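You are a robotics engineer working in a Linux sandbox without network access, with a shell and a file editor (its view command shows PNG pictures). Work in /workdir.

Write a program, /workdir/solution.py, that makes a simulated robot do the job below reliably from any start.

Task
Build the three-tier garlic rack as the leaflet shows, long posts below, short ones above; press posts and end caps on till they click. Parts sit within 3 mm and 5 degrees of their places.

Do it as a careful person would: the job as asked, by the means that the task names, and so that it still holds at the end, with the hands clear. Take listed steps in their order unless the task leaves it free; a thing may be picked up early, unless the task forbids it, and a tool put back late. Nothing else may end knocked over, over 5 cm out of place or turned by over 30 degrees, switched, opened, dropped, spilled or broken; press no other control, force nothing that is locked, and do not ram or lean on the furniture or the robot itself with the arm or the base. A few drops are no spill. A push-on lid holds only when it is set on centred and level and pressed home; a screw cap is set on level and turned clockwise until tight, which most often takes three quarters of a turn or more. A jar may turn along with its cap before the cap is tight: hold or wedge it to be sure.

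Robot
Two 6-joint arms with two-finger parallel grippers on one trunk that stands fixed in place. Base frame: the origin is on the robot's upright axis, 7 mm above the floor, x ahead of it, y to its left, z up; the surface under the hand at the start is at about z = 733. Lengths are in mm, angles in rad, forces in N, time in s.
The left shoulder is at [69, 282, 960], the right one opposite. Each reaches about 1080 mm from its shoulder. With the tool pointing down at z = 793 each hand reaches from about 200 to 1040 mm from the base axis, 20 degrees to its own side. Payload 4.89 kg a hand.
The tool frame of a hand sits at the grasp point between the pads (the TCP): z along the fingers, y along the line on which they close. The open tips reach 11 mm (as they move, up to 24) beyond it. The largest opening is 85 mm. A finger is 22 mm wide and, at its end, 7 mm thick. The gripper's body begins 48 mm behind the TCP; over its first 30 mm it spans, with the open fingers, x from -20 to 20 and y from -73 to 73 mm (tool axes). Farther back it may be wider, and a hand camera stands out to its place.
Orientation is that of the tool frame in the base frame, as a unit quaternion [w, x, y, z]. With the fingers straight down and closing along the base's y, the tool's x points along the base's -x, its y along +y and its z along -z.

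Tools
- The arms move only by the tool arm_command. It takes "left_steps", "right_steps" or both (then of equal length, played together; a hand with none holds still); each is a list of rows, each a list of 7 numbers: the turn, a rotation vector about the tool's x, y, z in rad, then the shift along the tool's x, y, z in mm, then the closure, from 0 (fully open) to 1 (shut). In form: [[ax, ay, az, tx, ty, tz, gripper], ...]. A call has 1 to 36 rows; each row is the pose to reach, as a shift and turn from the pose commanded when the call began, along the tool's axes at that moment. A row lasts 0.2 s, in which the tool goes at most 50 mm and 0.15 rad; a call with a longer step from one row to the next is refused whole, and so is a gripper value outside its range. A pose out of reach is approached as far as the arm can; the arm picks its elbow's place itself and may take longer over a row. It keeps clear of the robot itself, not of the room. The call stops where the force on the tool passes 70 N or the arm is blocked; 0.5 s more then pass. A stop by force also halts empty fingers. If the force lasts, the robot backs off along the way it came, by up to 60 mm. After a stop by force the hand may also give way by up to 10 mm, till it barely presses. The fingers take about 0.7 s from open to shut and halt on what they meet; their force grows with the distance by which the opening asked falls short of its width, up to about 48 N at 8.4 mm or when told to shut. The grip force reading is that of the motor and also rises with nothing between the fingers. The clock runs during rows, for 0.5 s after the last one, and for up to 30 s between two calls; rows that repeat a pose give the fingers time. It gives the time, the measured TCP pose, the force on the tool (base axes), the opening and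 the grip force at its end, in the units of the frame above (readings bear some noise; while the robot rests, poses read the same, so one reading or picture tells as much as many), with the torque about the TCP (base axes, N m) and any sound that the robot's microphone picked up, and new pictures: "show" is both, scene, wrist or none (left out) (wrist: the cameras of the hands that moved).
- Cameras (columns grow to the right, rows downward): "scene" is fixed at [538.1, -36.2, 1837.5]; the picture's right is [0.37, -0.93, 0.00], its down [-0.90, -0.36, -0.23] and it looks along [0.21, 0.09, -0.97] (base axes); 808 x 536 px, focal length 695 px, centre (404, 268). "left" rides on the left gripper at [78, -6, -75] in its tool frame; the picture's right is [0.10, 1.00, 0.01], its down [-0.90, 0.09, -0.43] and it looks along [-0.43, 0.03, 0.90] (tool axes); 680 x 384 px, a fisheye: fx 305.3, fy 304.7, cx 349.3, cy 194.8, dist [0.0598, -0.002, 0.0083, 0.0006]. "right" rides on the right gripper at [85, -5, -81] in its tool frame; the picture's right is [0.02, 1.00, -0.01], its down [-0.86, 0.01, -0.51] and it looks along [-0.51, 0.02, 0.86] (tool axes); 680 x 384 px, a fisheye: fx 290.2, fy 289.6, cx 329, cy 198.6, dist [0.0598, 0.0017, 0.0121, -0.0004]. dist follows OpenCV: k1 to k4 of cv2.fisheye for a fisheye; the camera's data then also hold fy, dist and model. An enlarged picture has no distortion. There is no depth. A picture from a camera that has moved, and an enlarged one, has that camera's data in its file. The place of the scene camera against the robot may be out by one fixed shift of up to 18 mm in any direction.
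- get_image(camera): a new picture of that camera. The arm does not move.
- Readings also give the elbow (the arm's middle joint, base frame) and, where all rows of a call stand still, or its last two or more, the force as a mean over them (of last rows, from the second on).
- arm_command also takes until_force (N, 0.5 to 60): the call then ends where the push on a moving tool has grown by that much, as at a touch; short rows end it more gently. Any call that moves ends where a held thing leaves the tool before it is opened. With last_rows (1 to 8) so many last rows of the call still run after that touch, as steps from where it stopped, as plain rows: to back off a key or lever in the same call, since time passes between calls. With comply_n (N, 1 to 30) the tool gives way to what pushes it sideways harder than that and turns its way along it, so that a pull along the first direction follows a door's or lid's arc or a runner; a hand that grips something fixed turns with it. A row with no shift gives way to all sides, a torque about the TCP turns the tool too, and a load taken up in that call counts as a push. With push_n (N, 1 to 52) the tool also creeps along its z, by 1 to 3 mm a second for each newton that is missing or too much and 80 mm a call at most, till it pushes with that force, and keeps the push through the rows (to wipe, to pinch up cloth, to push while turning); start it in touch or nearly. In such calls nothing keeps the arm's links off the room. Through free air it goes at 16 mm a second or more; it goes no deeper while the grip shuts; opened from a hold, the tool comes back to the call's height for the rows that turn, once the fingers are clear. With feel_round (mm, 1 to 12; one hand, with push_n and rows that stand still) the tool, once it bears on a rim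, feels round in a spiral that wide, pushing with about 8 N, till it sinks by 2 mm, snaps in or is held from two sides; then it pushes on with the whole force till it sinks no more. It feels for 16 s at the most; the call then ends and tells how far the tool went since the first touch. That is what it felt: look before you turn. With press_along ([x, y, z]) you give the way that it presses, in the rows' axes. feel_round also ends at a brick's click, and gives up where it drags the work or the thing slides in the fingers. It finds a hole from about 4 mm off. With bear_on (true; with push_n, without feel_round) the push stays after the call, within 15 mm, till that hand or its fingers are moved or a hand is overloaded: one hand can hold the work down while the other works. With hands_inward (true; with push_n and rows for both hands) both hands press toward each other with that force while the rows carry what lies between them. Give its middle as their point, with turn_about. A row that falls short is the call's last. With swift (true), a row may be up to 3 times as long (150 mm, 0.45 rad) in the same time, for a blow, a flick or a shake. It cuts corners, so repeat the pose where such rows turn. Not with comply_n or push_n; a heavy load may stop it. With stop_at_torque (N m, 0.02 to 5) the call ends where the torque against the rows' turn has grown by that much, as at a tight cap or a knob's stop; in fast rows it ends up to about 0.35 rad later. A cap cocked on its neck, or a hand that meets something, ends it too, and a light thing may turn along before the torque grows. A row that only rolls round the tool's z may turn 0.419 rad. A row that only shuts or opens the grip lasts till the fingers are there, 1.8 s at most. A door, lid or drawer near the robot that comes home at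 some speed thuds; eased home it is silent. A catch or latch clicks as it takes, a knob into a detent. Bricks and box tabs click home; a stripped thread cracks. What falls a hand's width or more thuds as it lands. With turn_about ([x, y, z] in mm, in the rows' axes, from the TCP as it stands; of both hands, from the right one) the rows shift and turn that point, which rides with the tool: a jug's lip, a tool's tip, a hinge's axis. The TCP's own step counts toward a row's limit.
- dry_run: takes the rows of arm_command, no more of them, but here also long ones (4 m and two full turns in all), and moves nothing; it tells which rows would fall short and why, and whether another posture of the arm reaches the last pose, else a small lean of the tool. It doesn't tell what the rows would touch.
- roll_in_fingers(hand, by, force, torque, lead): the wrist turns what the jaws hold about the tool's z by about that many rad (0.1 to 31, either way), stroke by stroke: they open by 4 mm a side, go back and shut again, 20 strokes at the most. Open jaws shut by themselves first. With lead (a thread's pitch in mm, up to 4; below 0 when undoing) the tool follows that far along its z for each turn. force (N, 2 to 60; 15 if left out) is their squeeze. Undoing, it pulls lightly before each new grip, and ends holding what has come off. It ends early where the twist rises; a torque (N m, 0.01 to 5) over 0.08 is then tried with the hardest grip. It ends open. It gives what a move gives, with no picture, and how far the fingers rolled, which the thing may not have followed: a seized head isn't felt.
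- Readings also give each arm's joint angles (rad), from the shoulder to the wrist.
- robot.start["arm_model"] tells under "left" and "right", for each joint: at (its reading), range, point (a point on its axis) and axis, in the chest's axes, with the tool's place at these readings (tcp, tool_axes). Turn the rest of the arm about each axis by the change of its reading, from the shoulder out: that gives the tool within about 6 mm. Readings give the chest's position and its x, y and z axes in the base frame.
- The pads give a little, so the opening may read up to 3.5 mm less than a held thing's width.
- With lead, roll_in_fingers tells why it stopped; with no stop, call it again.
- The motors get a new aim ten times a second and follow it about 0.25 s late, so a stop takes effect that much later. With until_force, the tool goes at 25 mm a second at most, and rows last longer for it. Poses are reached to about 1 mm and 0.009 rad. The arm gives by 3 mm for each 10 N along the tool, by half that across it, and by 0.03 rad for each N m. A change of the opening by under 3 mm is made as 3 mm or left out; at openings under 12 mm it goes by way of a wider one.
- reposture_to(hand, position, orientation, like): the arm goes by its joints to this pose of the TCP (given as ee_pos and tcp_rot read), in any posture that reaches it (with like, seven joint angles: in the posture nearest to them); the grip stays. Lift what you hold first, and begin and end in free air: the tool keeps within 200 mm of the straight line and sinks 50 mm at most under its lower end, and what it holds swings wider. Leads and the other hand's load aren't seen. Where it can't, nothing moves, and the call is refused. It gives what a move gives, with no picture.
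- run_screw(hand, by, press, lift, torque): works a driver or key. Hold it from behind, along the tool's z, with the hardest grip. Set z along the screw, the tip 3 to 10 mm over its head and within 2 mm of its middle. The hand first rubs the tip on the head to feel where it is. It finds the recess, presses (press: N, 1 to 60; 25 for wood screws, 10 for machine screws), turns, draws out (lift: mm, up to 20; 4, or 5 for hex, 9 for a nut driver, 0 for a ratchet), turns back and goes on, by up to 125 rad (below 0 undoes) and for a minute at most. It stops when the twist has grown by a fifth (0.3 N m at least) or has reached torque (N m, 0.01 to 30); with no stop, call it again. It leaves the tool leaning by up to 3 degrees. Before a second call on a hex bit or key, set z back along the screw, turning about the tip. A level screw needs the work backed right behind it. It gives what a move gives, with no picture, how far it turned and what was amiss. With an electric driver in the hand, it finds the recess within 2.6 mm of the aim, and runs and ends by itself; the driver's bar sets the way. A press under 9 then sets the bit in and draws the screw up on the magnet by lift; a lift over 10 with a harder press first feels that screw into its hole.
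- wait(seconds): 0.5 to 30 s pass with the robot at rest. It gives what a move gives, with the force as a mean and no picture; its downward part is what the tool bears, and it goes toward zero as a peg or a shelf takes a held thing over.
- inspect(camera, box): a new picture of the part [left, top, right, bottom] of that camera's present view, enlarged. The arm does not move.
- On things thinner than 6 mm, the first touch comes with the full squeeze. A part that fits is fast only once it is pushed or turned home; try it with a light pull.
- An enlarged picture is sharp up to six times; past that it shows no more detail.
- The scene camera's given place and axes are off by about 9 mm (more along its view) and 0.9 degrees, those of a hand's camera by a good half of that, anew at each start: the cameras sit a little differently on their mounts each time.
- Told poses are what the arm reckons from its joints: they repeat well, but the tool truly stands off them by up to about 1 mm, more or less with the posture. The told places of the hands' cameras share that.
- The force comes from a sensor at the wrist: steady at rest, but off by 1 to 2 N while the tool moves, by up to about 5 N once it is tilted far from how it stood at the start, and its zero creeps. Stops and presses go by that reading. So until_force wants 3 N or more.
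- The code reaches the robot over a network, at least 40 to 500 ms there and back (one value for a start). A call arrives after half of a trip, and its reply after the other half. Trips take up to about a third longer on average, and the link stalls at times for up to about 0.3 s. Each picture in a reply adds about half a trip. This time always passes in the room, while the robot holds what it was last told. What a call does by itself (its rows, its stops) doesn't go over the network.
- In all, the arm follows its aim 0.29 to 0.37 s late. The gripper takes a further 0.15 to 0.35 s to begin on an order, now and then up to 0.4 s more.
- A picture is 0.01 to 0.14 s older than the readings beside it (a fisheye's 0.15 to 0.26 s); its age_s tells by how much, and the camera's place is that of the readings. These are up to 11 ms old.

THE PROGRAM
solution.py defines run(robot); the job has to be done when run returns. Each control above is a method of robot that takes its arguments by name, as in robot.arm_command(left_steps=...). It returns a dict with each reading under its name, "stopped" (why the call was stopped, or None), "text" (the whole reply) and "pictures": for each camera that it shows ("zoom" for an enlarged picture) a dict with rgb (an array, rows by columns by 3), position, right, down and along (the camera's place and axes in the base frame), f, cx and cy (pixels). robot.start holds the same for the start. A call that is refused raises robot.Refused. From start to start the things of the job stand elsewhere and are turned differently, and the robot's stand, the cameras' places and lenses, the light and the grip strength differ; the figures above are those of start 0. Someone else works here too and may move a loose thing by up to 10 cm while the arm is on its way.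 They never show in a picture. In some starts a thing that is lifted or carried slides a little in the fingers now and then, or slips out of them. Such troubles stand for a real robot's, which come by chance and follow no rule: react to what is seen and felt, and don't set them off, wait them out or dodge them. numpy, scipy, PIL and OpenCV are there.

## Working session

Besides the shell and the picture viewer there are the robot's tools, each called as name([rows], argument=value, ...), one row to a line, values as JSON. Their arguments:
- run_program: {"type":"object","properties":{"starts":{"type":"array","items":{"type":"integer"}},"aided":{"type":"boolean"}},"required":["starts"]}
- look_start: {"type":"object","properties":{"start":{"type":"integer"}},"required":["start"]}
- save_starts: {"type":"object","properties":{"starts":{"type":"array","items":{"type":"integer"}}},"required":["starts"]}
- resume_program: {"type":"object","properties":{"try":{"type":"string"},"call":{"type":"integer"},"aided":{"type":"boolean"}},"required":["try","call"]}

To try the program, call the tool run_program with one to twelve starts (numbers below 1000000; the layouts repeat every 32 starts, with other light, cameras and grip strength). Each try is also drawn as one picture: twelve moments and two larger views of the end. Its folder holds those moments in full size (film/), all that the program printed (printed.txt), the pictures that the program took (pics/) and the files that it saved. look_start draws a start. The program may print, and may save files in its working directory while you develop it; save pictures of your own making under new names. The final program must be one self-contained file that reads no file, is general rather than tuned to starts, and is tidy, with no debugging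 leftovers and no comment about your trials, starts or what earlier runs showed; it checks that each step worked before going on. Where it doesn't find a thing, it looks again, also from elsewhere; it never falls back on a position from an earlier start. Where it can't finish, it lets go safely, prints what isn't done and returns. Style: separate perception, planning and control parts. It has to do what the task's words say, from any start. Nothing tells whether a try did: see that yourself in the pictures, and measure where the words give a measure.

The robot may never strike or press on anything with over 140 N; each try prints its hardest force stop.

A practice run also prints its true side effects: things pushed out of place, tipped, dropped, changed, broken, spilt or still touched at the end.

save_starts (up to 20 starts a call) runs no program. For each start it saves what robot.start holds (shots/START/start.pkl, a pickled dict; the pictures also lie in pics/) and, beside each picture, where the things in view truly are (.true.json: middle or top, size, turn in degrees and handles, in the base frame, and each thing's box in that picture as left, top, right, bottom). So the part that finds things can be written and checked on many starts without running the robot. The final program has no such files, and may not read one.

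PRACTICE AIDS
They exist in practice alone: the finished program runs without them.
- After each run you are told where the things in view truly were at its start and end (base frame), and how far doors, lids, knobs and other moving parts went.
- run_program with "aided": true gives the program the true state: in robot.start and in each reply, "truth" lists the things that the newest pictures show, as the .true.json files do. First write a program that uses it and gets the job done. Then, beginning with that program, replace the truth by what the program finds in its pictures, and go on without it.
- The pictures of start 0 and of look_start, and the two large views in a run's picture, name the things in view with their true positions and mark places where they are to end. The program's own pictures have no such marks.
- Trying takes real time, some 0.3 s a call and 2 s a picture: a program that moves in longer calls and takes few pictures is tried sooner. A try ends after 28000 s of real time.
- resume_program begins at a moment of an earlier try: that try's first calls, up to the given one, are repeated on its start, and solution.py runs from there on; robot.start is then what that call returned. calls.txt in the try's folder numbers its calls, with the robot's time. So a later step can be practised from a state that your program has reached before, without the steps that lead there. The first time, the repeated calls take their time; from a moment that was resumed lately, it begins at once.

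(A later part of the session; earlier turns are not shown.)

```bash
cd /workdir && cat src/b_fit.py
```

```text
# ======================================================================================
# Perception: pictures, and fitting the shapes to their edges
# ======================================================================================

HUES = {"green": (135, 32, 0.36), "yellow": (46, 17, 0.55), "red": (0, 22, 0.6)}  # middle, spread, saturation
TINTS = {"green": (-0.8, 1.0, -0.2), "yellow": (0.2, 0.8, -1.0), "red": (0.9, -1.0, -0.2)}

# How far a fit may shift and turn a thing (x, y, z and about them), as standard deviations.
ON_TABLE = np.array([30, 30, 1e-3, 1e-6, 1e-6, 0.3])
ABOUT_LEVEL = np.array([30, 30, 1.0, 0.004, 0.004, 0.3])
FREE = np.array([15, 15, 15, 0.2, 0.2, 0.2])


class View:
    """An undistorted picture with the pose of its camera; the columns of axes are right, down and along."""

    def __init__(self, camera, picture, correction, blockers=()):
        self.camera, self.blockers = camera, list(blockers)
        self.rgb = np.asarray(picture["rgb"], np.float32)
        self.size = np.array(self.rgb.shape[1::-1])
        self.f = picture["f"]
        self.centre = np.array([picture["cx"], picture["cy"]]) - 0.5
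        self.eye = np.array(picture["position"], float)
        self.axes = turn(turn_vector(np.column_stack([picture[k] for k in ("right", "down", "along")])))
        self.shift(correction)
        self._channels = {}
        self._balance()

    def _balance(self):
        """Makes the prevailing grey neutral."""
        pixels = self.rgb[::6, ::6].reshape(-1, 3)
        grey = pixels[(pixels.min(1) > 0.72 * pixels.max(1)) & (pixels.min(1) > 45) & (pixels.max(1) < 245)]
        if len(grey) > 100:
            self.rgb = self.rgb / np.median(grey / grey.mean(1, keepdims=True), axis=0)

    def shift(self, step):
        """Shifts and turns the camera along and about its own axes."""
        self.eye = self.eye + self.axes @ step[:3]
        self.axes = self.axes @ turn(step[3:])

    def project(self, points):
        local = (np.asarray(points) - self.eye) @ self.axes
        return self.centre + self.f * local[..., :2] / np.maximum(local[..., 2:], 1e-3)

    def rays(self, pixels):
        flat = (np.asarray(pixels, float) - self.centre) / self.f
        return np.concatenate([flat, np.ones_like(flat[..., :1])], axis=-1) @ self.axes.T

    def on_level(self, pixels, z):
        rays = self.rays(pixels)
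        return self.eye + rays * (z - self.eye[2]) / np.minimum(rays[..., 2:], -1e-3)

    def frames(self, pixels, border=3):
        return np.all((pixels > border) & (pixels < self.size - 1 - border), axis=-1)

    def pixels_per_mm(self, point):
        return self.f / max((point - self.eye) @ self.axes[:, 2], 30.0)

    def may_overlap(self, thing, other):
        a, b = thing.middle - self.eye, other.middle - self.eye
        far_a, far_b = np.sqrt(a @ a), np.sqrt(b @ b)
        return a @ b > far_a * far_b * np.cos(min(1.5 * (thing.reach / far_a + other.reach / far_b), np.pi))

    def may_show(self, thing):
        return self.frames(self.project(thing.middle), -2 * thing.reach * self.pixels_per_mm(thing.middle))

    def hidden(self, points, things):
        """Which points lie behind one of the things or behind the robot."""
        hidden = np.zeros(len(points), bool)
        for thing in [*things, *self.blockers]:
            hidden |= thing.first_hit(self.eye, points) < 0.998
        return hidden

    def mask(self, colour):
        hsv = cv2.cvtColor(cv2.GaussianBlur(self.rgb, (0, 0), 0.8), cv2.COLOR_RGB2HSV)
        middle, spread, saturation = HUES[colour]
        off_hue = np.abs((hsv[..., 0] - middle + 180) % 360 - 180)
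        return ((off_hue < spread) & (hsv[..., 1] > saturation) & (hsv[..., 2] > 22)).astype(np.uint8)

    def channel(self, colour, slot=0):
        """A picture in which things of this colour are bright; with a slot width, their filled silhouette."""
        if (colour, slot) not in self._channels:
            if colour == "white":
                image = self.rgb.min(2)
            elif slot:
                disc = cv2.getStructuringElement(cv2.MORPH_ELLIPSE, (slot, slot))
                image = 100 * cv2.morphologyEx(self.mask(colour), cv2.MORPH_CLOSE, disc).astype(np.float32)
            else:
                image = self.rgb @ np.float32(TINTS[colour])
            self._channels[colour, slot] = cv2.GaussianBlur(image, (0, 0), 0.8)
        return self._channels[colour, slot]


def sample(image, pixels):
    """Values of a picture at an array (rows, columns, 2) of places."""
    pixels = np.asarray(pixels, np.float32)
    return cv2.remap(image, pixels[..., 0], pixels[..., 1], cv2.INTER_LINEAR, borderMode=cv2.BORDER_REPLICATE)


class Outline:
    """The edges of a thing that a view should show: points, their pixels and the way to the darker side."""

    def __init__(self, thing, view, others=()):
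        self.thing, self.view = thing, view
        eye = thing.to_own(view.eye)
        points, tangents, off_face = thing.shape.edges(eye)
        rays = points - eye
        across = unit(np.cross(tangents, rays))
        hit, plus, minus = np.split(
            thing.shape.first_hit(eye, np.vstack([rays, rays + 0.25 * across, rays - 0.25 * across])), 3)
        sign = np.isinf(plus).astype(float) - np.isinf(minus)
        if thing.colour == "white" and thing.axis[2] > 0.7:
            lit_rim = (sign == 0) & (rays[:, 2] < -0.25 * np.linalg.norm(rays, axis=1))
            sign[lit_rim] = np.sign(np.sum(across * off_face, axis=1))[lit_rim]
        keep = (sign != 0) & ((1 - hit) * np.linalg.norm(rays, axis=1) < 1.0)
        self.possible = max(keep.sum(), 1)
        world, across = thing.to_world(points), (across * sign[:, None]) @ thing.axes.T
        keep &= view.frames(view.project(world))
        others = [other for other in others if other is not thing and view.may_overlap(thing, other)]
        keep[keep] = ~view.hidden(world[keep], others)
        for other in others:
            if other.colour == thing.colour:
                keep[keep] = np.isinf(other.first_hit(view.eye, world[keep] + across[keep]))
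        self.flank = ((np.abs(tangents[:, 2]) > 0.99) & (points[:, 2] < thing.shape.high[2] - PEG_HEIGHT))[keep]
        self.points = world[keep]
        self.pixels = view.project(self.points)
        along = unit(view.project(self.points + 0.1 * tangents[keep] @ thing.axes.T) - self.pixels)
        normals = along[:, ::-1] * [1, -1]
        outward = view.project(self.points + 0.1 * across[keep]) - self.pixels
        self.normals = normals * np.sign(np.sum(normals * outward, axis=1, keepdims=True))
        self.zoom = view.pixels_per_mm(thing.middle)

    def __len__(self):
        return len(self.points)

    def _image(self, rough):
        slot = 4 * int(min(self.zoom, 5) * 2.5) + 5 if rough and self.thing.kind == "basket" else 0
        return self.view.channel(self.thing.colour, slot)

    def best_shift(self, reach_mm):
        """The shift in pixels that lays the outline on the picture's edges best, and how well (0 to 1)."""
        step = max(1.0, reach_mm * self.zoom / 14)
        grid = np.arange(-np.ceil(reach_mm * self.zoom / step), np.ceil(reach_mm * self.zoom / step) + 1) * step
        shifts = np.stack(np.meshgrid(grid, grid), -1).reshape(-1, 2)
        places, image = self.pixels + shifts[:, None], self._image(True)
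        gap = max(1.5, step) * self.normals
        scores = np.clip((sample(image, places - gap) - sample(image, places + gap)) / 30, -0.3, 1).mean(1)
        best = np.argmax(scores - 0.05 * np.linalg.norm(shifts, axis=1) / grid[-1])
        return shifts[best], scores[best]

    def offsets(self, reach, shift=(0, 0), rough=False):
        """How far along its normal each point's edge lies, in pixels, and how distinct it is (0 to 1)."""
        start = self.normals @ np.asarray(shift, float)
        steps = np.arange(-np.ceil(reach) - 1.5, np.ceil(reach) + 1.6, 0.5)
        places = (self.pixels + shift)[:, None] + steps[:, None] * self.normals[:, None]
        beside = (self.normals[:, ::-1] * [1, -1])[:, None] * np.clip(0.3 * self.zoom, 0.7, 2.0)
        profile = sum(sample(self._image(rough), places + k * beside) for k in (-1, 0, 1)) / 3
        fall = profile[:, :-4] - profile[:, 4:]
        before, here, after, steps = fall[:, :-2], fall[:, 1:-1], fall[:, 2:], steps[3:-3]
        peaks = np.where((here >= before) & (here > after), here, 0)
        pick = np.arange(len(self)), np.argmax(peaks / (1 + (steps / reach) ** 2), axis=1)
        bend = np.minimum(before[pick] - 2 * here[pick] + after[pick], -1e-6)
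        fine = np.clip(0.25 * (before[pick] - after[pick]) / bend, -0.25, 0.25)
        return start + steps[pick[1]] + fine, np.clip((peaks[pick] - 2.5) / 10, 0, 1)

    def support(self):
        """Share of the outline that lies on an edge of the picture; ends tell more than flanks do."""
        if len(self) < 8:
            return 0.0
        near = max(1.0, 0.5 * self.zoom)
        offsets, distinct = self.offsets(near + 1)
        return np.average((np.abs(offsets) < near) * np.minimum(3 * distinct, 1), weights=1 - 0.7 * self.flank)

    def gradients(self):
        """How each point's pixel moves along its normal as the point moves in space."""
        local = (self.points - self.view.eye) @ self.view.axes
        depth = local[:, 2:]
        inward = -np.sum(self.normals * local[:, :2], axis=1, keepdims=True) / depth
        return (self.view.f / depth * np.hstack([self.normals, inward])) @ self.view.axes.T


class Adjustment:
    """Least-squares fit of the poses of things to the edges in views.

    With rigid, the things move as one with the first of them. With calibrate, the cameras' mounts,
    the table's height and the kit's scale are fitted too.
    """

    def __init__(self, things, views, freedom, others=(), rigid=False, calibrate=False):
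        self.things, self.views, self.calibrate = things, views, calibrate
        self.others = [*things, *(other for other in others if other not in things)]
        self.leader = {thing: things[0] if rigid else thing for thing in things}
        spreads = {leader: freedom for leader in self.leader.values()}
        if calibrate:
            spreads["world"] = [20, 0.1]
            for view in views:
                fixed = view.camera == "scene"
                spreads[view] = [0.01] * 3 + [1e-5] * 3 if fixed else [0.35] * 3 + [0.0008] * 3
                spreads[view.camera] = [15] * 3 + [0.015] * 3 if fixed else [4] * 3 + [0.008] * 3
        ends = np.cumsum([len(spread) for spread in spreads.values()])
        self.slots = {key: np.arange(end - len(spreads[key]), end) for key, end in zip(spreads, ends)}
        self.spread = np.concatenate(list(spreads.values()))
        self.total = np.zeros(len(self.spread))

    def change(self, key):
        return self.total[self.slots[key]]

    def run(self, search_mm):
        """Fits from coarse to fine, beginning with a search of this width round the present poses."""
        if search_mm > 0:
            self.step(3.0, search_mm, True)
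        if search_mm > 4:
            self.step(3.0, search_mm / 3, True)
            self.step(2.0, 0, True)
        for reach_mm in (1.5, 1.0, 0.6):
            self.step(reach_mm, 0, False)
        return self

    def step(self, reach_mm, search_mm, rough):
        normal, right = np.zeros((len(self.total),) * 2), np.zeros(len(self.total))
        blocks = [self._block(thing, view, reach_mm, search_mm, rough)
                  for view in self.views for thing in self.things if view.may_show(thing)]
        blocks = [block for block in blocks if block]
        step = np.zeros(len(self.total))
        for widen in (1e3, 3, 1.5, 1, 1):
            normal[:], right[:] = np.diag(self.spread ** -2.0), -self.total / self.spread ** 2
            for slots, jacobian, offsets, weights, tolerance in blocks:
                misfit = (offsets - jacobian @ step[slots]) / (tolerance * widen)
                weighted = jacobian.T * (weights / (1 + misfit ** 2) ** 2)
                normal[np.ix_(slots, slots)] += weighted @ jacobian
                right[slots] += weighted @ offsets
            step = self.spread * np.linalg.solve(normal * np.outer(self.spread, self.spread), right * self.spread)
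        self._apply(step)

    def _block(self, thing, view, reach_mm, search_mm, rough):
        outline = Outline(thing, view, self.others)
        if len(outline) < max(12, 0.2 * outline.possible):
            return None
        shift = outline.best_shift(search_mm)[0] if search_mm else (0, 0)
        reach = max(reach_mm * outline.zoom, 1.2 + reach_mm)
        offsets, distinct = outline.offsets(reach, shift, rough)
        slope = outline.gradients()
        leader = self.leader[thing]
        keys, columns = [leader], [slope, np.cross(outline.points - leader.middle, slope)]
        if self.calibrate:
            camera = -np.hstack([slope @ view.axes, np.cross(outline.points - view.eye, slope) @ view.axes])
            growth = np.sum(slope * (outline.points - thing.position), axis=1, keepdims=True)
            keys += ["world", view, view.camera]
            columns += [slope[:, 2:], growth, camera, camera]
        return np.concatenate([self.slots[key] for key in keys]), np.hstack(columns), offsets, distinct, 0.5 * reach

    def _apply(self, step):
        self.total += step
        pivots = {thing: leader.middle for thing, leader in self.leader.items()}
        for thing, pivot in pivots.items():
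            move = step[self.slots[self.leader[thing]]]
            thing.axes = turn(move[3:]) @ thing.axes
            thing.position = pivot + move[:3] + turn(move[3:]) @ (thing.position - pivot)
            if self.calibrate:
                rise, growth = step[self.slots["world"]]
                thing.position = thing.position + rise * UP
                thing.scale *= 1 + growth
        if self.calibrate:
            for view in self.views:
                view.shift(step[self.slots[view]] + step[self.slots[view.camera]])


def support(thing, views, others=()):
    """Share of a thing's visible outline that the views bear out, and how many whole outlines they show."""
    outlines = [Outline(thing, view, others) for view in views]
    shown = np.array([len(outline) / outline.possible * (len(outline) >= 8) for outline in outlines])
    return shown @ [outline.support() for outline in outlines] / max(shown.sum(), 1e-6), shown.sum()
```

```bash
cd /workdir && cat src/c_find.py
```

```text
# ======================================================================================
# Perception: finding baskets, posts, caps and the leaflet
# ======================================================================================

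WORK_AREA = np.array([[450.0, -800.0], [1250.0, 800.0]])


def level_grid(area, z, step):
    """Points (rows, columns, 3) that cover a level rectangle."""
    x, y = np.meshgrid(*(np.arange(low, high, step) for low, high in np.transpose(area)), indexing="ij")
    return np.dstack([x, y, np.full(x.shape, z)])


def peaks_of(scores, least, spacing, most):
    """Indices of the highest local peaks of a map."""
    scores, found = scores.copy(), []
    while len(found) < most and scores.max() > least:
        row, column = np.unravel_index(np.argmax(scores), scores.shape)
        found.append((row, column))
        cv2.circle(scores, (int(column), int(row)), spacing, -1, -1)
    return found


def slide_to_edges(thing, view, reach_mm, others=()):
    """Slides a thing along its level to where its outline matches the view best; returns how well."""
    outline = Outline(thing, view, others)
    if len(outline) < 12:
        return 0.0
    shift, score = outline.best_shift(reach_mm)
    thing.position += view.on_level(view.project(thing.middle) + shift, thing.middle[2]) - thing.middle
    return score * min(1.0, 2 * len(outline) / outline.possible)


def basket_guesses(view, colour, z, scales, others=()):
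    """Rough poses of an upright basket at height z, the likeliest first."""
    grid = level_grid(WORK_AREA, z + 20, 6)
    pixels = view.project(grid)
    seen = sample(view.mask(colour).astype(np.float32), pixels) * view.frames(pixels)
    scores = cv2.GaussianBlur(seen, (0, 0), 7) - 1.3 * cv2.GaussianBlur(seen, (0, 0), 22)
    guesses = []
    for peak in peaks_of(scores, 0.1, 25, 3):
        tries = [Thing("basket", [*grid[peak][:2], z], yawed(yaw), scale, colour)
                 for yaw in np.radians(np.arange(0, 180, 7.5)) for scale in scales]
        matches = [slide_to_edges(basket, view, 40, others) for basket in tries]
        guesses.append((max(matches) + scores[peak], tries[np.argmax(matches)]))
    return [basket for _, basket in sorted(guesses, key=lambda guess: -guess[0])]


def first_baskets(view, z):
    """The baskets in one view while the kit's scale is still unknown."""
    found, scales = {}, (0.93, 1.0, 1.07)
    for colour in COLOURS:
        for basket in basket_guesses(view, colour, z, scales):
            adjustment = Adjustment([basket], [view], ON_TABLE + [30, 30, 80, 0, 0, 0]).run(8)
            if support(basket, [view])[0] > 0.55 and abs(adjustment.change(basket)[2]) < 150:
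                share = (view.eye[2] - z) / (view.eye[2] - basket.position[2])
                basket.position = view.eye + share * (basket.position - view.eye)
                basket.scale *= share
                found[colour], scales = basket, (basket.scale,)
                break
    return found


def find_basket(views, colour, heights, scale, others):
    """A basket that stands, level or nearly so, at one of the heights."""
    best, best_support = None, 0.6
    for z in heights:
        for view in views:
            for guess in basket_guesses(view, colour, z, (scale,), others)[:1]:
                for freedom, bonus in ((ON_TABLE, 0.1), (FREE, 0.0)):
                    basket = guess.copy()
                    Adjustment([basket], views, freedom, others).run(15).run(4)
                    borne, shown = support(basket, views, others)
                    if borne + bonus > best_support and shown > 0.6:
                        best, best_support = basket, borne + bonus
                    if best_support > 0.92:
                        return best
    return best


def table_brightness(view):
    """Brightness of each pixel against that of the table round it."""
    light, peak = view.channel("white"), view.rgb.max(2)
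    grey = (light > 0.8 * peak) & (light > 40)
    middle = np.zeros_like(grey)
    middle[grey.shape[0] // 6:-grey.shape[0] // 4, grey.shape[1] // 6:-grey.shape[1] // 6] = True
    level = np.median(light[grey & middle]) if (grey & middle).any() else 100.0
    table = (grey & (light > 0.72 * level) & (light < 1.25 * level)).astype(np.float32)
    small = [cv2.GaussianBlur(cv2.resize(image, None, fx=0.125, fy=0.125, interpolation=cv2.INTER_AREA), (0, 0), 4)
             for image in (light * table, table)]
    return light / cv2.resize((small[0] + 0.02 * level) / (small[1] + 0.02), tuple(map(int, view.size)))


def white_map(views, whites, grid, others):
    """For each point of the grid, how well the views agree that it is white (0 to 1)."""
    pixels = [view.project(grid) for view in views]
    valid = np.array([view.frames(places) for view, places in zip(views, pixels)])
    votes = np.array([sample(white, places) for white, places in zip(whites, pixels)]) * valid
    likely = votes.sum(0) > 0.9
    for view, sees in zip(views, valid):
        sees[likely] &= ~view.hidden(grid[likely], others)
    return (likely * (votes * valid).sum(0) / np.maximum(valid.sum(0), 2)).astype(np.float32)


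def lying_part(kind, middle, heading, ground, scale):
    """A post or cap on its side, its top toward the heading."""
    part = Thing(kind, [0, 0, 0], yawed(heading) @ turn([0, np.pi / 2, 0]), scale)
    part.position = np.array([*middle[:2], ground + part.radius]) - part.middle
    return part


def low_part_guesses(agreement, grid, peak, ground, scale):
    """Caps in any posture and lying posts that could make the low white blob at the peak."""
    _, labels = cv2.connectedComponents((agreement > 0.75 * agreement[peak]).astype(np.uint8))
    blob = grid[labels == labels[peak]]
    blob = blob[np.linalg.norm(blob - grid[peak], axis=1) < 90]
    way = np.linalg.svd(blob - blob.mean(0), full_matrices=False)[2][0]
    along = (blob - blob.mean(0)) @ way
    if np.ptp(along) > 32:
        middle, heading = blob.mean(0) + way * (along.max() + along.min()) / 2, np.arctan2(way[1], way[0])
        return [lying_part(kind, middle, heading + flip, ground, scale)
                for kind in POSTS for flip in (0, np.pi)]
    x, y = grid[peak][:2]
    return [Thing("cap", [x, y, ground], scale=scale),
            Thing("cap", [x, y, ground + CAP_HEIGHT * scale], turn([np.pi, 0, 0]), scale),
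            *(lying_part("cap", grid[peak], heading, ground, scale) for heading in np.radians(np.arange(0, 360, 30)))]


def part_guesses(views, whites, area, ground, scale, others, least):
    """Groups of rival guesses, one group for each spot where the views agree on a white top."""
    for height in (LONG_POST, SHORT_POST, CAP_HEIGHT - 3):
        grid = level_grid(area, ground + height * scale, 2.5)
        agreement = cv2.GaussianBlur(white_map(views, whites, grid, others), (0, 0), 1.4)
        for peak in peaks_of(agreement, least, 7, 30):
            if any(other.distance(grid[peak][None])[0] < 5 for other in others):
                continue
            if height > CAP_HEIGHT:
                yield [Thing(kind, [*grid[peak][:2], ground], scale=scale) for kind in POSTS]
            else:
                yield low_part_guesses(agreement, grid, peak, ground, scale)


def find_parts(views, ground, scale, wanted, others, area=WORK_AREA):
    """Posts and caps on a level; wanted tells how many of each kind. Clear finds come first and hide what is behind."""
    whites = [np.clip((table_brightness(view) - 1.15) / 0.25, 0, 1).astype(np.float32) for view in views]
    others, found = list(others), []
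    for least_agreement, least_support in ((0.7, 0.68), (0.45, 0.55)):
        if all(sum(part.kind == kind for _, part in found) >= count for kind, count in wanted.items()):
            break
        for rivals in part_guesses(views, whites, area, ground, scale, others, least_agreement):
            best, best_support = None, least_support
            for part in rivals:
                Adjustment([part], views, ON_TABLE, others).run(3)
                borne, shown = support(part, views, others)
                apart = all(other.distance(part.middle[None])[0] > 4 for other in others)
                if borne > best_support and shown > 1.2 and apart:
                    best, best_support = part, borne
                if best and best.kind == "cap" and best.axis[2] > 0.9 and best_support > 0.72:
                    break
            if best:
                others.append(best)
                found.append((best_support, best))
    ranked = [part for _, part in sorted(found, key=lambda find: -find[0])]
    return [part for kind, count in wanted.items() for part in [p for p in ranked if p.kind == kind][:count]]


def sheet_guesses(view, z):
    """Leaflets whose lower edge is a long straight border of a bright patch."""
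    paper = cv2.morphologyEx((table_brightness(view) > 1.22).astype(np.uint8), cv2.MORPH_CLOSE, np.ones((5, 5)))
    for contour in cv2.findContours(paper, cv2.RETR_EXTERNAL, cv2.CHAIN_APPROX_NONE)[0]:
        if cv2.contourArea(contour) < 3000:
            continue
        corners = view.on_level(cv2.approxPolyDP(contour, 4, True)[:, 0], z)
        for a, b in zip(corners, np.roll(corners, -1, axis=0)):
            way = unit(b - a)
            if 170 < np.linalg.norm(b - a) < 1.2 * SHEET_WIDTH:
                axes = yawed(np.arctan2(way[0], -way[1])) @ turn([0, SHEET_LEAN, 0])
                for foot in (a + way * SHEET_WIDTH / 2, b - way * SHEET_WIDTH / 2):
                    if (view.eye - foot) @ axes[:, 0] < 0:
                        yield Thing("leaflet", foot, axes)


def panel_colours(view, sheet, row, column):
    """For each colour, its share of a panel of the leaflet and how far down the panel it lies."""
    across, down = np.meshgrid(np.linspace(0.05, 0.95, 50), np.linspace(0.03, 0.97, 60))
    points = np.dstack([0 * across, (0.48 - 0.24 * (column + across)) * SHEET_WIDTH,
                        (0.885 - 0.425 * (row + down)) * SHEET_HEIGHT])
    pixels = view.project(sheet.to_world(points))
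    panel = sample(view.rgb, pixels)
    hsv = cv2.cvtColor(np.float32(panel / np.percentile(panel, 85, axis=(0, 1))), cv2.COLOR_RGB2HSV)
    result = {}
    for colour, (middle, spread, _) in HUES.items():
        inked = (np.abs((hsv[..., 0] - middle + 180) % 360 - 180) < spread) & (hsv[..., 1] > 0.3) & view.frames(pixels)
        result[colour] = inked.mean(), np.median(down[inked]) if inked.any() else 0.0
    return result


def read_leaflet(view, z, others):
    """The leaflet and the baskets' colours from the bottom up, or None.

    The order is that of the drawing of the finished rack; the view from above has to agree with it.
    """
    best, best_support = None, 0.35
    for sheet in sheet_guesses(view, z):
        Adjustment([sheet], [view], ON_TABLE, others).run(12)
        finished, from_above = panel_colours(view, sheet, 1, 2), panel_colours(view, sheet, 1, 3)
        order = sorted(COLOURS, key=lambda colour: -finished[colour][1])
        legible = all(finished[colour][0] > 0.025 for colour in COLOURS)
        agreed = from_above[order[2]][0] > 0.12 + 2 * sum(from_above[colour][0] for colour in order[:2])
        if legible and agreed:
            outline = Outline(sheet, view, others)
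            match = outline.best_shift(15)[1] if len(outline) > 20 else 0.0
            if match > best_support:
                best, best_support = (sheet, order), match
    return best
```

```bash
cd /workdir && cat dev/base.py dev/exp.py dev/e1.py dev/lib.py dev/truth.py dev/tp.py
```

```text
import numpy as np, cv2, pickle, time
from scipy.spatial.transform import Rotation as Rot
np.set_printoptions(suppress=True,linewidth=200)
UP=np.array([0,0,1.])
def unit(v): v=np.asarray(v,float); return v/np.maximum(np.linalg.norm(v,axis=-1,keepdims=True),1e-12)
def q2R(q): return Rot.from_quat([q[1],q[2],q[3],q[0]]).as_matrix()
DOWN=np.diag([-1.,1.,-1.])
def Rz(a): return Rot.from_rotvec([0,0,a]).as_matrix()
def Ry(a): return Rot.from_rotvec([0,a,0]).as_matrix()
def Rx(a): return Rot.from_rotvec([a,0,0]).as_matrix()
def ori(yaw,tilt=0,side=0): return Rz(np.radians(yaw))@Ry(-np.radians(tilt))@Rx(np.radians(side))@DOWN
class Kin:
    def __init__(s,model,chest):
        P=np.array(model['point'])+chest; A=np.array(model['axis']); pitch=A[1]
        pl=lambda v:np.linalg.norm(v-(v@pitch)*pitch)
        s.base=P[0]; s.upper=pl(P[3]-P[1]); s.fore=pl(P[4]-P[3]); s.off=(P[5]-P[0])@pitch
        s.neck=abs((P[6]-P[5])@A[5]); s.hand=(np.array(model['tcp'])+chest-P[5])@np.array(model['tool_axes'])[2]
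    def frame(s,p,t):
        W=p-s.hand*t; d=W-s.base; phi=np.arctan2(d[1],d[0])-np.arcsin(s.off/np.hypot(*d[:2]))
        a=np.array([-np.sin(phi),np.cos(phi),0]); n=unit(np.cross(t,a))
        return W,a,n
    def solve(s,p,R):
        W,a,n=s.frame(p,R[:,2]); J=W-s.neck*n-s.off*a-s.base
        return np.linalg.norm(J), np.arctan2(n@R[:,1],-n@R[:,0])
    def ok(s,p,R):
        D,q=s.solve(np.array(p,float),R); return D<808 and abs(q)<2.98
    def orient(s,p,t,q):
        n=s.frame(p,t)[2]; x=-n*np.cos(q)+np.cross(t,-n)*np.sin(q)
        return np.column_stack([x,np.cross(t,x),t])
class Arm:
    def __init__(s,robot,side):
        s.r=robot; s.side=side; s.upd(robot.start); s.p=s.mp.copy(); s.R=s.mR.copy(); s.g=0. if s.w>80 else 1.
        s.k=Kin(robot.start['arm_model'][side],np.array(robot.start['chest position']))
    def upd(s,o):
        s.o=o; s.mp=np.array(o[s.side+'_ee_pos']); s.mR=q2R(o[s.side+'_tcp_rot']); s.w=o[s.side+'_grip_width']; s.F=np.array(o[s.side+'_force'])
    def move(s,p=None,R=None,g=None,step=45,hold=0,sync=False,quiet=False,**kw):
        if sync: s.p=s.mp.copy(); s.R=s.mR.copy()
        p=s.p if p is None else np.array(p,float); R=s.R if R is None else R
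        if g is not None: s.g=g
        q0=s.k.solve(s.p,s.R)[1]; q1=s.k.solve(p,R)[1]
        n=int(max(1,np.ceil(np.linalg.norm(p-s.p)/step)))
        while True:
            ps=[s.p+(p-s.p)*k/n for k in range(n+1)]
            Rs=[s.k.orient(ps[k],unit(s.R[:,2]+(R[:,2]-s.R[:,2])*k/n),q0+(q1-q0)*k/n) for k in range(n+1)]
            if max(Rot.from_matrix(Rs[k].T@Rs[k+1]).magnitude() for k in range(n))<.14: break
            n+=1
        path=list(zip(ps,Rs))[1:]; path+=[path[-1]]*hold
        for i in range(0,len(path),36):
            rows=[[*map(float,Rot.from_matrix(s.R.T@b).as_rotvec()),*map(float,s.R.T@(a-s.p)),float(s.g)] for a,b in path[i:i+36]]
            o=s.r.arm_command(**{s.side+'_steps':rows},**kw)
            s.upd(o); s.p,s.R=path[i:i+36][-1]
        if not quiet or o['stopped']: s.show()
        return o
    def show(s):
        o=s.o
        extra={k:v for k,v in o.items() if not k.startswith(('left_','right_','chest')) and k not in('text','time_s','truth','pictures','stopped') and 'joints allow' not in k}
        print(s.side[0],'t',o['time_s'],'at',s.mp.round(1),'err',(s.mp-s.p).round(1),Rot.from_matrix(s.mR@s.R.T).as_rotvec().round(3),'F',s.F,'T',o[s.side+'_ft_torque'],'w',s.w,o[s.side+'_grasp_force'],o['stopped'],extra or '')
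def things(o):
    return o['truth']

import builtins
_log=open('log.txt','w')
def print(*a,**k): builtins.print(*a,**k,file=_log,flush=True)
class X:
    def __init__(s,robot):
        s.robot=robot; s.A={a:Arm(robot,a) for a in SIDES}; s.corr={c:np.zeros(6) for c in ('scene','left','right')}; s.mount={}; s.fish={}
        for a,arm in s.A.items():
            p=robot.start['pictures'][a]; s.fish[a]=p
            s.mount[a]=(arm.mR.T@(p['position']-arm.mp),arm.mR.T@np.column_stack([p['right'],p['down'],p['along']]))
        T=robot.start['truth']; sc=T[0]['size'][0]/188; s.T=[]; s.views=[]
        for t in T:
            c=np.array(t['centre']); n=t['name']; z=t['foot_top_z'][0]
            if 'basket' in n: s.T.append(Thing('basket',[*c[:2],z],yawed(np.radians(t['yaw'])),sc,n.split()[0]))
            elif n!='leaflet' and t['tilt']<30: s.T.append(Thing(n.replace('end ',''),[*c[:2],z],None,sc))
        for a in SIDES: s.park(a)
        g=s.T[0].middle; V=[]
        for a,arm in s.A.items():
            sg=1 if a=='left' else -1
            for off,dist,yaw,tilt,side,half in [((0,0,0),300,sg*50,-15,-sg*25,170),((0,0,0),300,-sg*30,15,0,170),((0,0,0),300,-sg*150,-15,0,170)]:
                R=ori(yaw,tilt,side); c,al=s.mount[a]; p=g+off-dist*(R@al[:,2])-R@c
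                while not arm.k.ok(p,R): d=arm.k.base-p; d[2]=0; p=p+5*unit(d)
                p[2]=max(p[2],g[2]+130); arm.move(p,R,hold=3,quiet=True); V.append(s.snap(a,[340-half,192-half,340+half,192+half]))
            s.park(a)
        a1=Adjustment(s.T[:3],V,ON_TABLE,s.T[3:],True).run(30)
        for t in s.T[3:]: t.position[2]=s.T[0].position[2]; t.scale=s.T[0].scale
        a2=Adjustment(s.T,V,ON_TABLE,[],True).run(4)
        for c in SIDES: s.corr[c]=a1.change(c)+a2.change(c)
        print(s.corr,s.T[0].scale,s.T[0].position)
    def park(s,a):
        arm=s.A[a]; arm.move([*arm.mp[:2],max(arm.mp[2],960)],quiet=True,sync=True); arm.move([500,480 if a=='left' else -480,1080],DOWN,quiet=True,sync=True)
    def snap(s,a,box):
        o=s.robot.inspect(camera=a,box=[int(x) for x in box]); s.truth=o.get('truth'); b=[]
        if a!='scene': arm=s.A[a]; b=[Thing('fingers',arm.mp,arm.mR,shape=finger_shape(round(arm.w),1))]
        v=View(a,o['pictures']['zoom'],s.corr[a],b)
        s.views.append(dict(cam=a,pic=o['pictures']['zoom'],corr=s.corr[a],tool=(arm.mp,arm.mR,arm.w) if b else None,T=[(t.kind,t.position.copy(),t.axes.copy(),t.scale,t.colour) for t in s.T]))
        pickle.dump(s.views,open('views.pkl','wb'))
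        return v
    def tr(s,name,near):
        o=s.robot.get_image(camera='scene')
        print('TRUTH',[(t['name'],t['centre'],t['yaw'],t['tilt'],t['foot_top_z']) for t in o['truth'] if name in t['name'] and np.linalg.norm(np.array(t['centre'])-near)<45])
    def peg(s,b,i): return b.to_world([*(CORNERS[i]*[PITCH_X/2,PITCH_Y/2]),BOSS_HEIGHT])
    def pick(s,a,t,R,local,op=.55):
        arm=s.A[a]; p=t.to_world(local)
        arm.move([*arm.mp[:2],max(arm.mp[2],940)],sync=True,quiet=True)
        arm.move([*p[:2],940],R,g=op,hold=1,quiet=True); arm.move(p,R,hold=1,step=25,sync=True,quiet=True); arm.move(g=1,hold=2)
        s.rel=(arm.mR.T@(t.position-arm.mp),arm.mR.T@t.axes)
        arm.move(p+[0,0,130],hold=1); s.ride(a,t)
    def ride(s,a,t): arm=s.A[a]; t.position=arm.mp+arm.mR@s.rel[0]; t.axes=arm.mR@s.rel[1]
def run(robot):
    x=X(robot); T=x.T; G=T[0]; L=[t for t in T if t.kind=='long post']
    pegs=[x.peg(G,i) for i in range(4)]; print(pegs)
    for a,t,i,yaw,tilt,off in [('left',L[2],0,-30,30,(0,0)),('right',L[3],3,30,10,(0,1.5)),('left',L[0],1,-30,0,(0,0)),('right',L[1],2,30,0,(2.5,0))]:
        print('=====',a,yaw,tilt,off)
        arm=x.A[a]; R=ori(yaw,tilt)
        if tilt==30: R=ori(-100,0,0); R=Rz(-.35)@Ry(-np.radians(30))@Rz(np.pi)@DOWN; R=R if arm.k.ok(pegs[i]+[0,0,80],R) and arm.k.ok(t.middle,R) else Rz(.4)@R
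        x.pick(a,t,R,[0,0,LONG_POST-12])
        arm.move([*arm.p[:2],990],quiet=True); p=pegs[i]+[0,0,22]-R@x.rel[0]; arm.move([*p[:2],990],quiet=True); arm.move(p,hold=3,sync=True); x.ride(a,t)
        v=x.snap(a,[170,100,510,300]); v2=x.snap(a,[270,220,420,280]); print(v2.f,v2.centre)
        t0=t.copy(); Adjustment([t],[v2],FREE,T).run(3); print('inhand',arm.mR.T@(t.position-t0.position),arm.mR.T@turn_vector(t.axes@t0.axes.T),Outline(t,v2,T).support())
        G0=G.copy(); Adjustment([G],[v],ABOUT_LEVEL,T).run(3); print('peg',arm.mR.T@(x.peg(G,i)-x.peg(G0,i)),Outline(G,v,T).support())
        p=arm.mp+x.peg(G,i)-t.position+[*off,0]
        arm.move(p+[0,0,12],hold=2,sync=True)
        for dz in np.arange(10,-18,-2.):
            o=arm.move(p+[0,0,dz],hold=2,quiet=True); print(dz,(arm.mp-p).round(1),end=' '); arm.show()
            if o['stopped'] or arm.F[2]>50 or 'click' in o['text']: print(o['text'] if a=='left' and i==0 else ''); break
        x.ride(a,t); x.snap(a,[270,220,420,280])
        arm.move(p,g=1); arm.move(g=.55,hold=2); arm.move(p+[0,0,60],hold=1)
        t.position=x.peg(G,i); t.axes=np.eye(3)
        x.park(a); x.tr('long',t.middle); print(t.position)
import sys,types,glob,pickle,numpy as np,cv2,time
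np.set_printoptions(suppress=True,linewidth=200,precision=3)
S=types.ModuleType('S'); sys.modules['S']=S
for f in sorted(glob.glob('/workdir/src/*.py')): exec(compile(open(f).read(),f,'exec'),S.__dict__)
def draw(view,things,k=1,others=None):
    im=np.clip(view.rgb[:,:,::-1],0,255).astype(np.uint8).copy()
    im=cv2.resize(im,None,fx=k,fy=k,interpolation=cv2.INTER_CUBIC)
    for t in things:
        o=S.Outline(t,view,things if others is None else others)
        if len(o)<3: continue
        near=max(1,.5*o.zoom); off,d=o.offsets(near+1)
        for p,a,b in zip(o.pixels,off,d):
            cv2.circle(im,tuple(int(round(x)) for x in ((p+.5)*k-.5)*16),16,(255,255,0) if abs(a)<near and b>.15 else (255,0,255),-1,cv2.LINE_AA,4)
    return im
def from_truth(T):
    s=[t for t in T if 'basket' in t['name']][0]['size'][0]/188; out=[]
    for t in T:
        c=np.array(t['centre']); n=t['name']; z=t['foot_top_z'][0]
        if 'basket' in n: out.append(S.Thing('basket',[*c[:2],z],S.yawed(np.radians(t['yaw'])),s,n.split()[0]))
        elif n!='leaflet' and t['tilt']<30: out.append(S.Thing(n.replace('end ',''),[*c[:2],z],None,s))
    return out
def views_of(d):
    V=[]
    for x in d['data']:
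        b=[]; c=x['cam']; st=x['state']
        if c!='scene':
            q=st[c+'_tcp_rot']; b=[S.Thing('fingers',st[c+'_ee_pos'],S.Rotation.from_quat([*q[1:],q[0]]).as_matrix(),shape=S.finger_shape(round(st[c+'_grip_width']),2))]
        V.append(S.View(c,x['pic'],np.zeros(6),b))
    return V
import json,pickle,numpy as np
def truth(s):
    T={}
    for c in ['scene','left','right']:
        for t in json.load(open(f'/workdir/shots/{s}/pics/000_{c}.true.json'))['things']:
            T[(t['name'],tuple(t['centre']))]=t
    return list(T.values())
def load(s): return pickle.load(open(f'/workdir/shots/{s}/start.pkl','rb'))
from lib import *
for s in (0,5,28):
  d=pickle.load(open(f'/workdir/runs/004_start{s}/data.pkl','rb'))
  for idx in ([0,2,4,6,10,12,14],[0,2,3,4,6,7,10,11,12,14,15]):
    V=views_of(d); V=[V[i] for i in idx]; TT=d['start']['truth']; t0=time.time()
    B=list(S.first_baskets(V[0],740.).values())
    for b in B: b.scale=B[0].scale
    a=S.Adjustment(B,V,S.ON_TABLE,calibrate=True).run(55).run(5); t1=time.time()
    r=S.read_leaflet(V[0],B[0].position[2],B)
    P=S.find_parts(V,B[0].position[2],B[0].scale,{k:4 for k in S.PARTS},B+[r[0]])
    print(s,len(V),'%.1f %.1f'%(t1-t0,time.time()-t1),[round(b.scale*188,1).item() for b in B],TT[0]['size'],B[0].position,TT[0]['centre'],TT[0]['foot_top_z'],a.change('left')[:3],a.change('right')[:3])
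    o=[]
    for p in P:
        q=S.support(p,V,P+B)[0]
        t=min(TT,key=lambda t:np.linalg.norm(p.middle-t['centre'])); o.append('%s%s %.1f %.2f'%(p.kind[0],'' if p.kind in t['name'] else '!!',np.linalg.norm(p.middle-t['centre']),q))
    print('   ',len(P),' | '.join(o))
  sh=r[0]; S.Adjustment([sh],V,S.FREE,B).run(6); print(sh.position,np.arccos(sh.axis[2]),S.support(sh,V,B))
  res={}
  for v in V:
    o=S.Outline(sh,v,B)
    if len(o)<10: continue
    off,w=o.offsets(14*o.zoom); L=sh.to_own(o.points); G=o.gradients()@sh.axes
    for l,g,x,ww in zip(L,G,off,w):
        if ww>.9: k=('y+' if l[1]>0 else 'y-') if abs(abs(l[1])-S.SHEET_WIDTH/2)<.01 else ('top' if l[2]>10 else 'bot'); res.setdefault(k,[]).append(x/g[1 if 'y' in k else 2])
  print({k:(len(x),np.median(x).round(1).item()) for k,x in res.items()})
```

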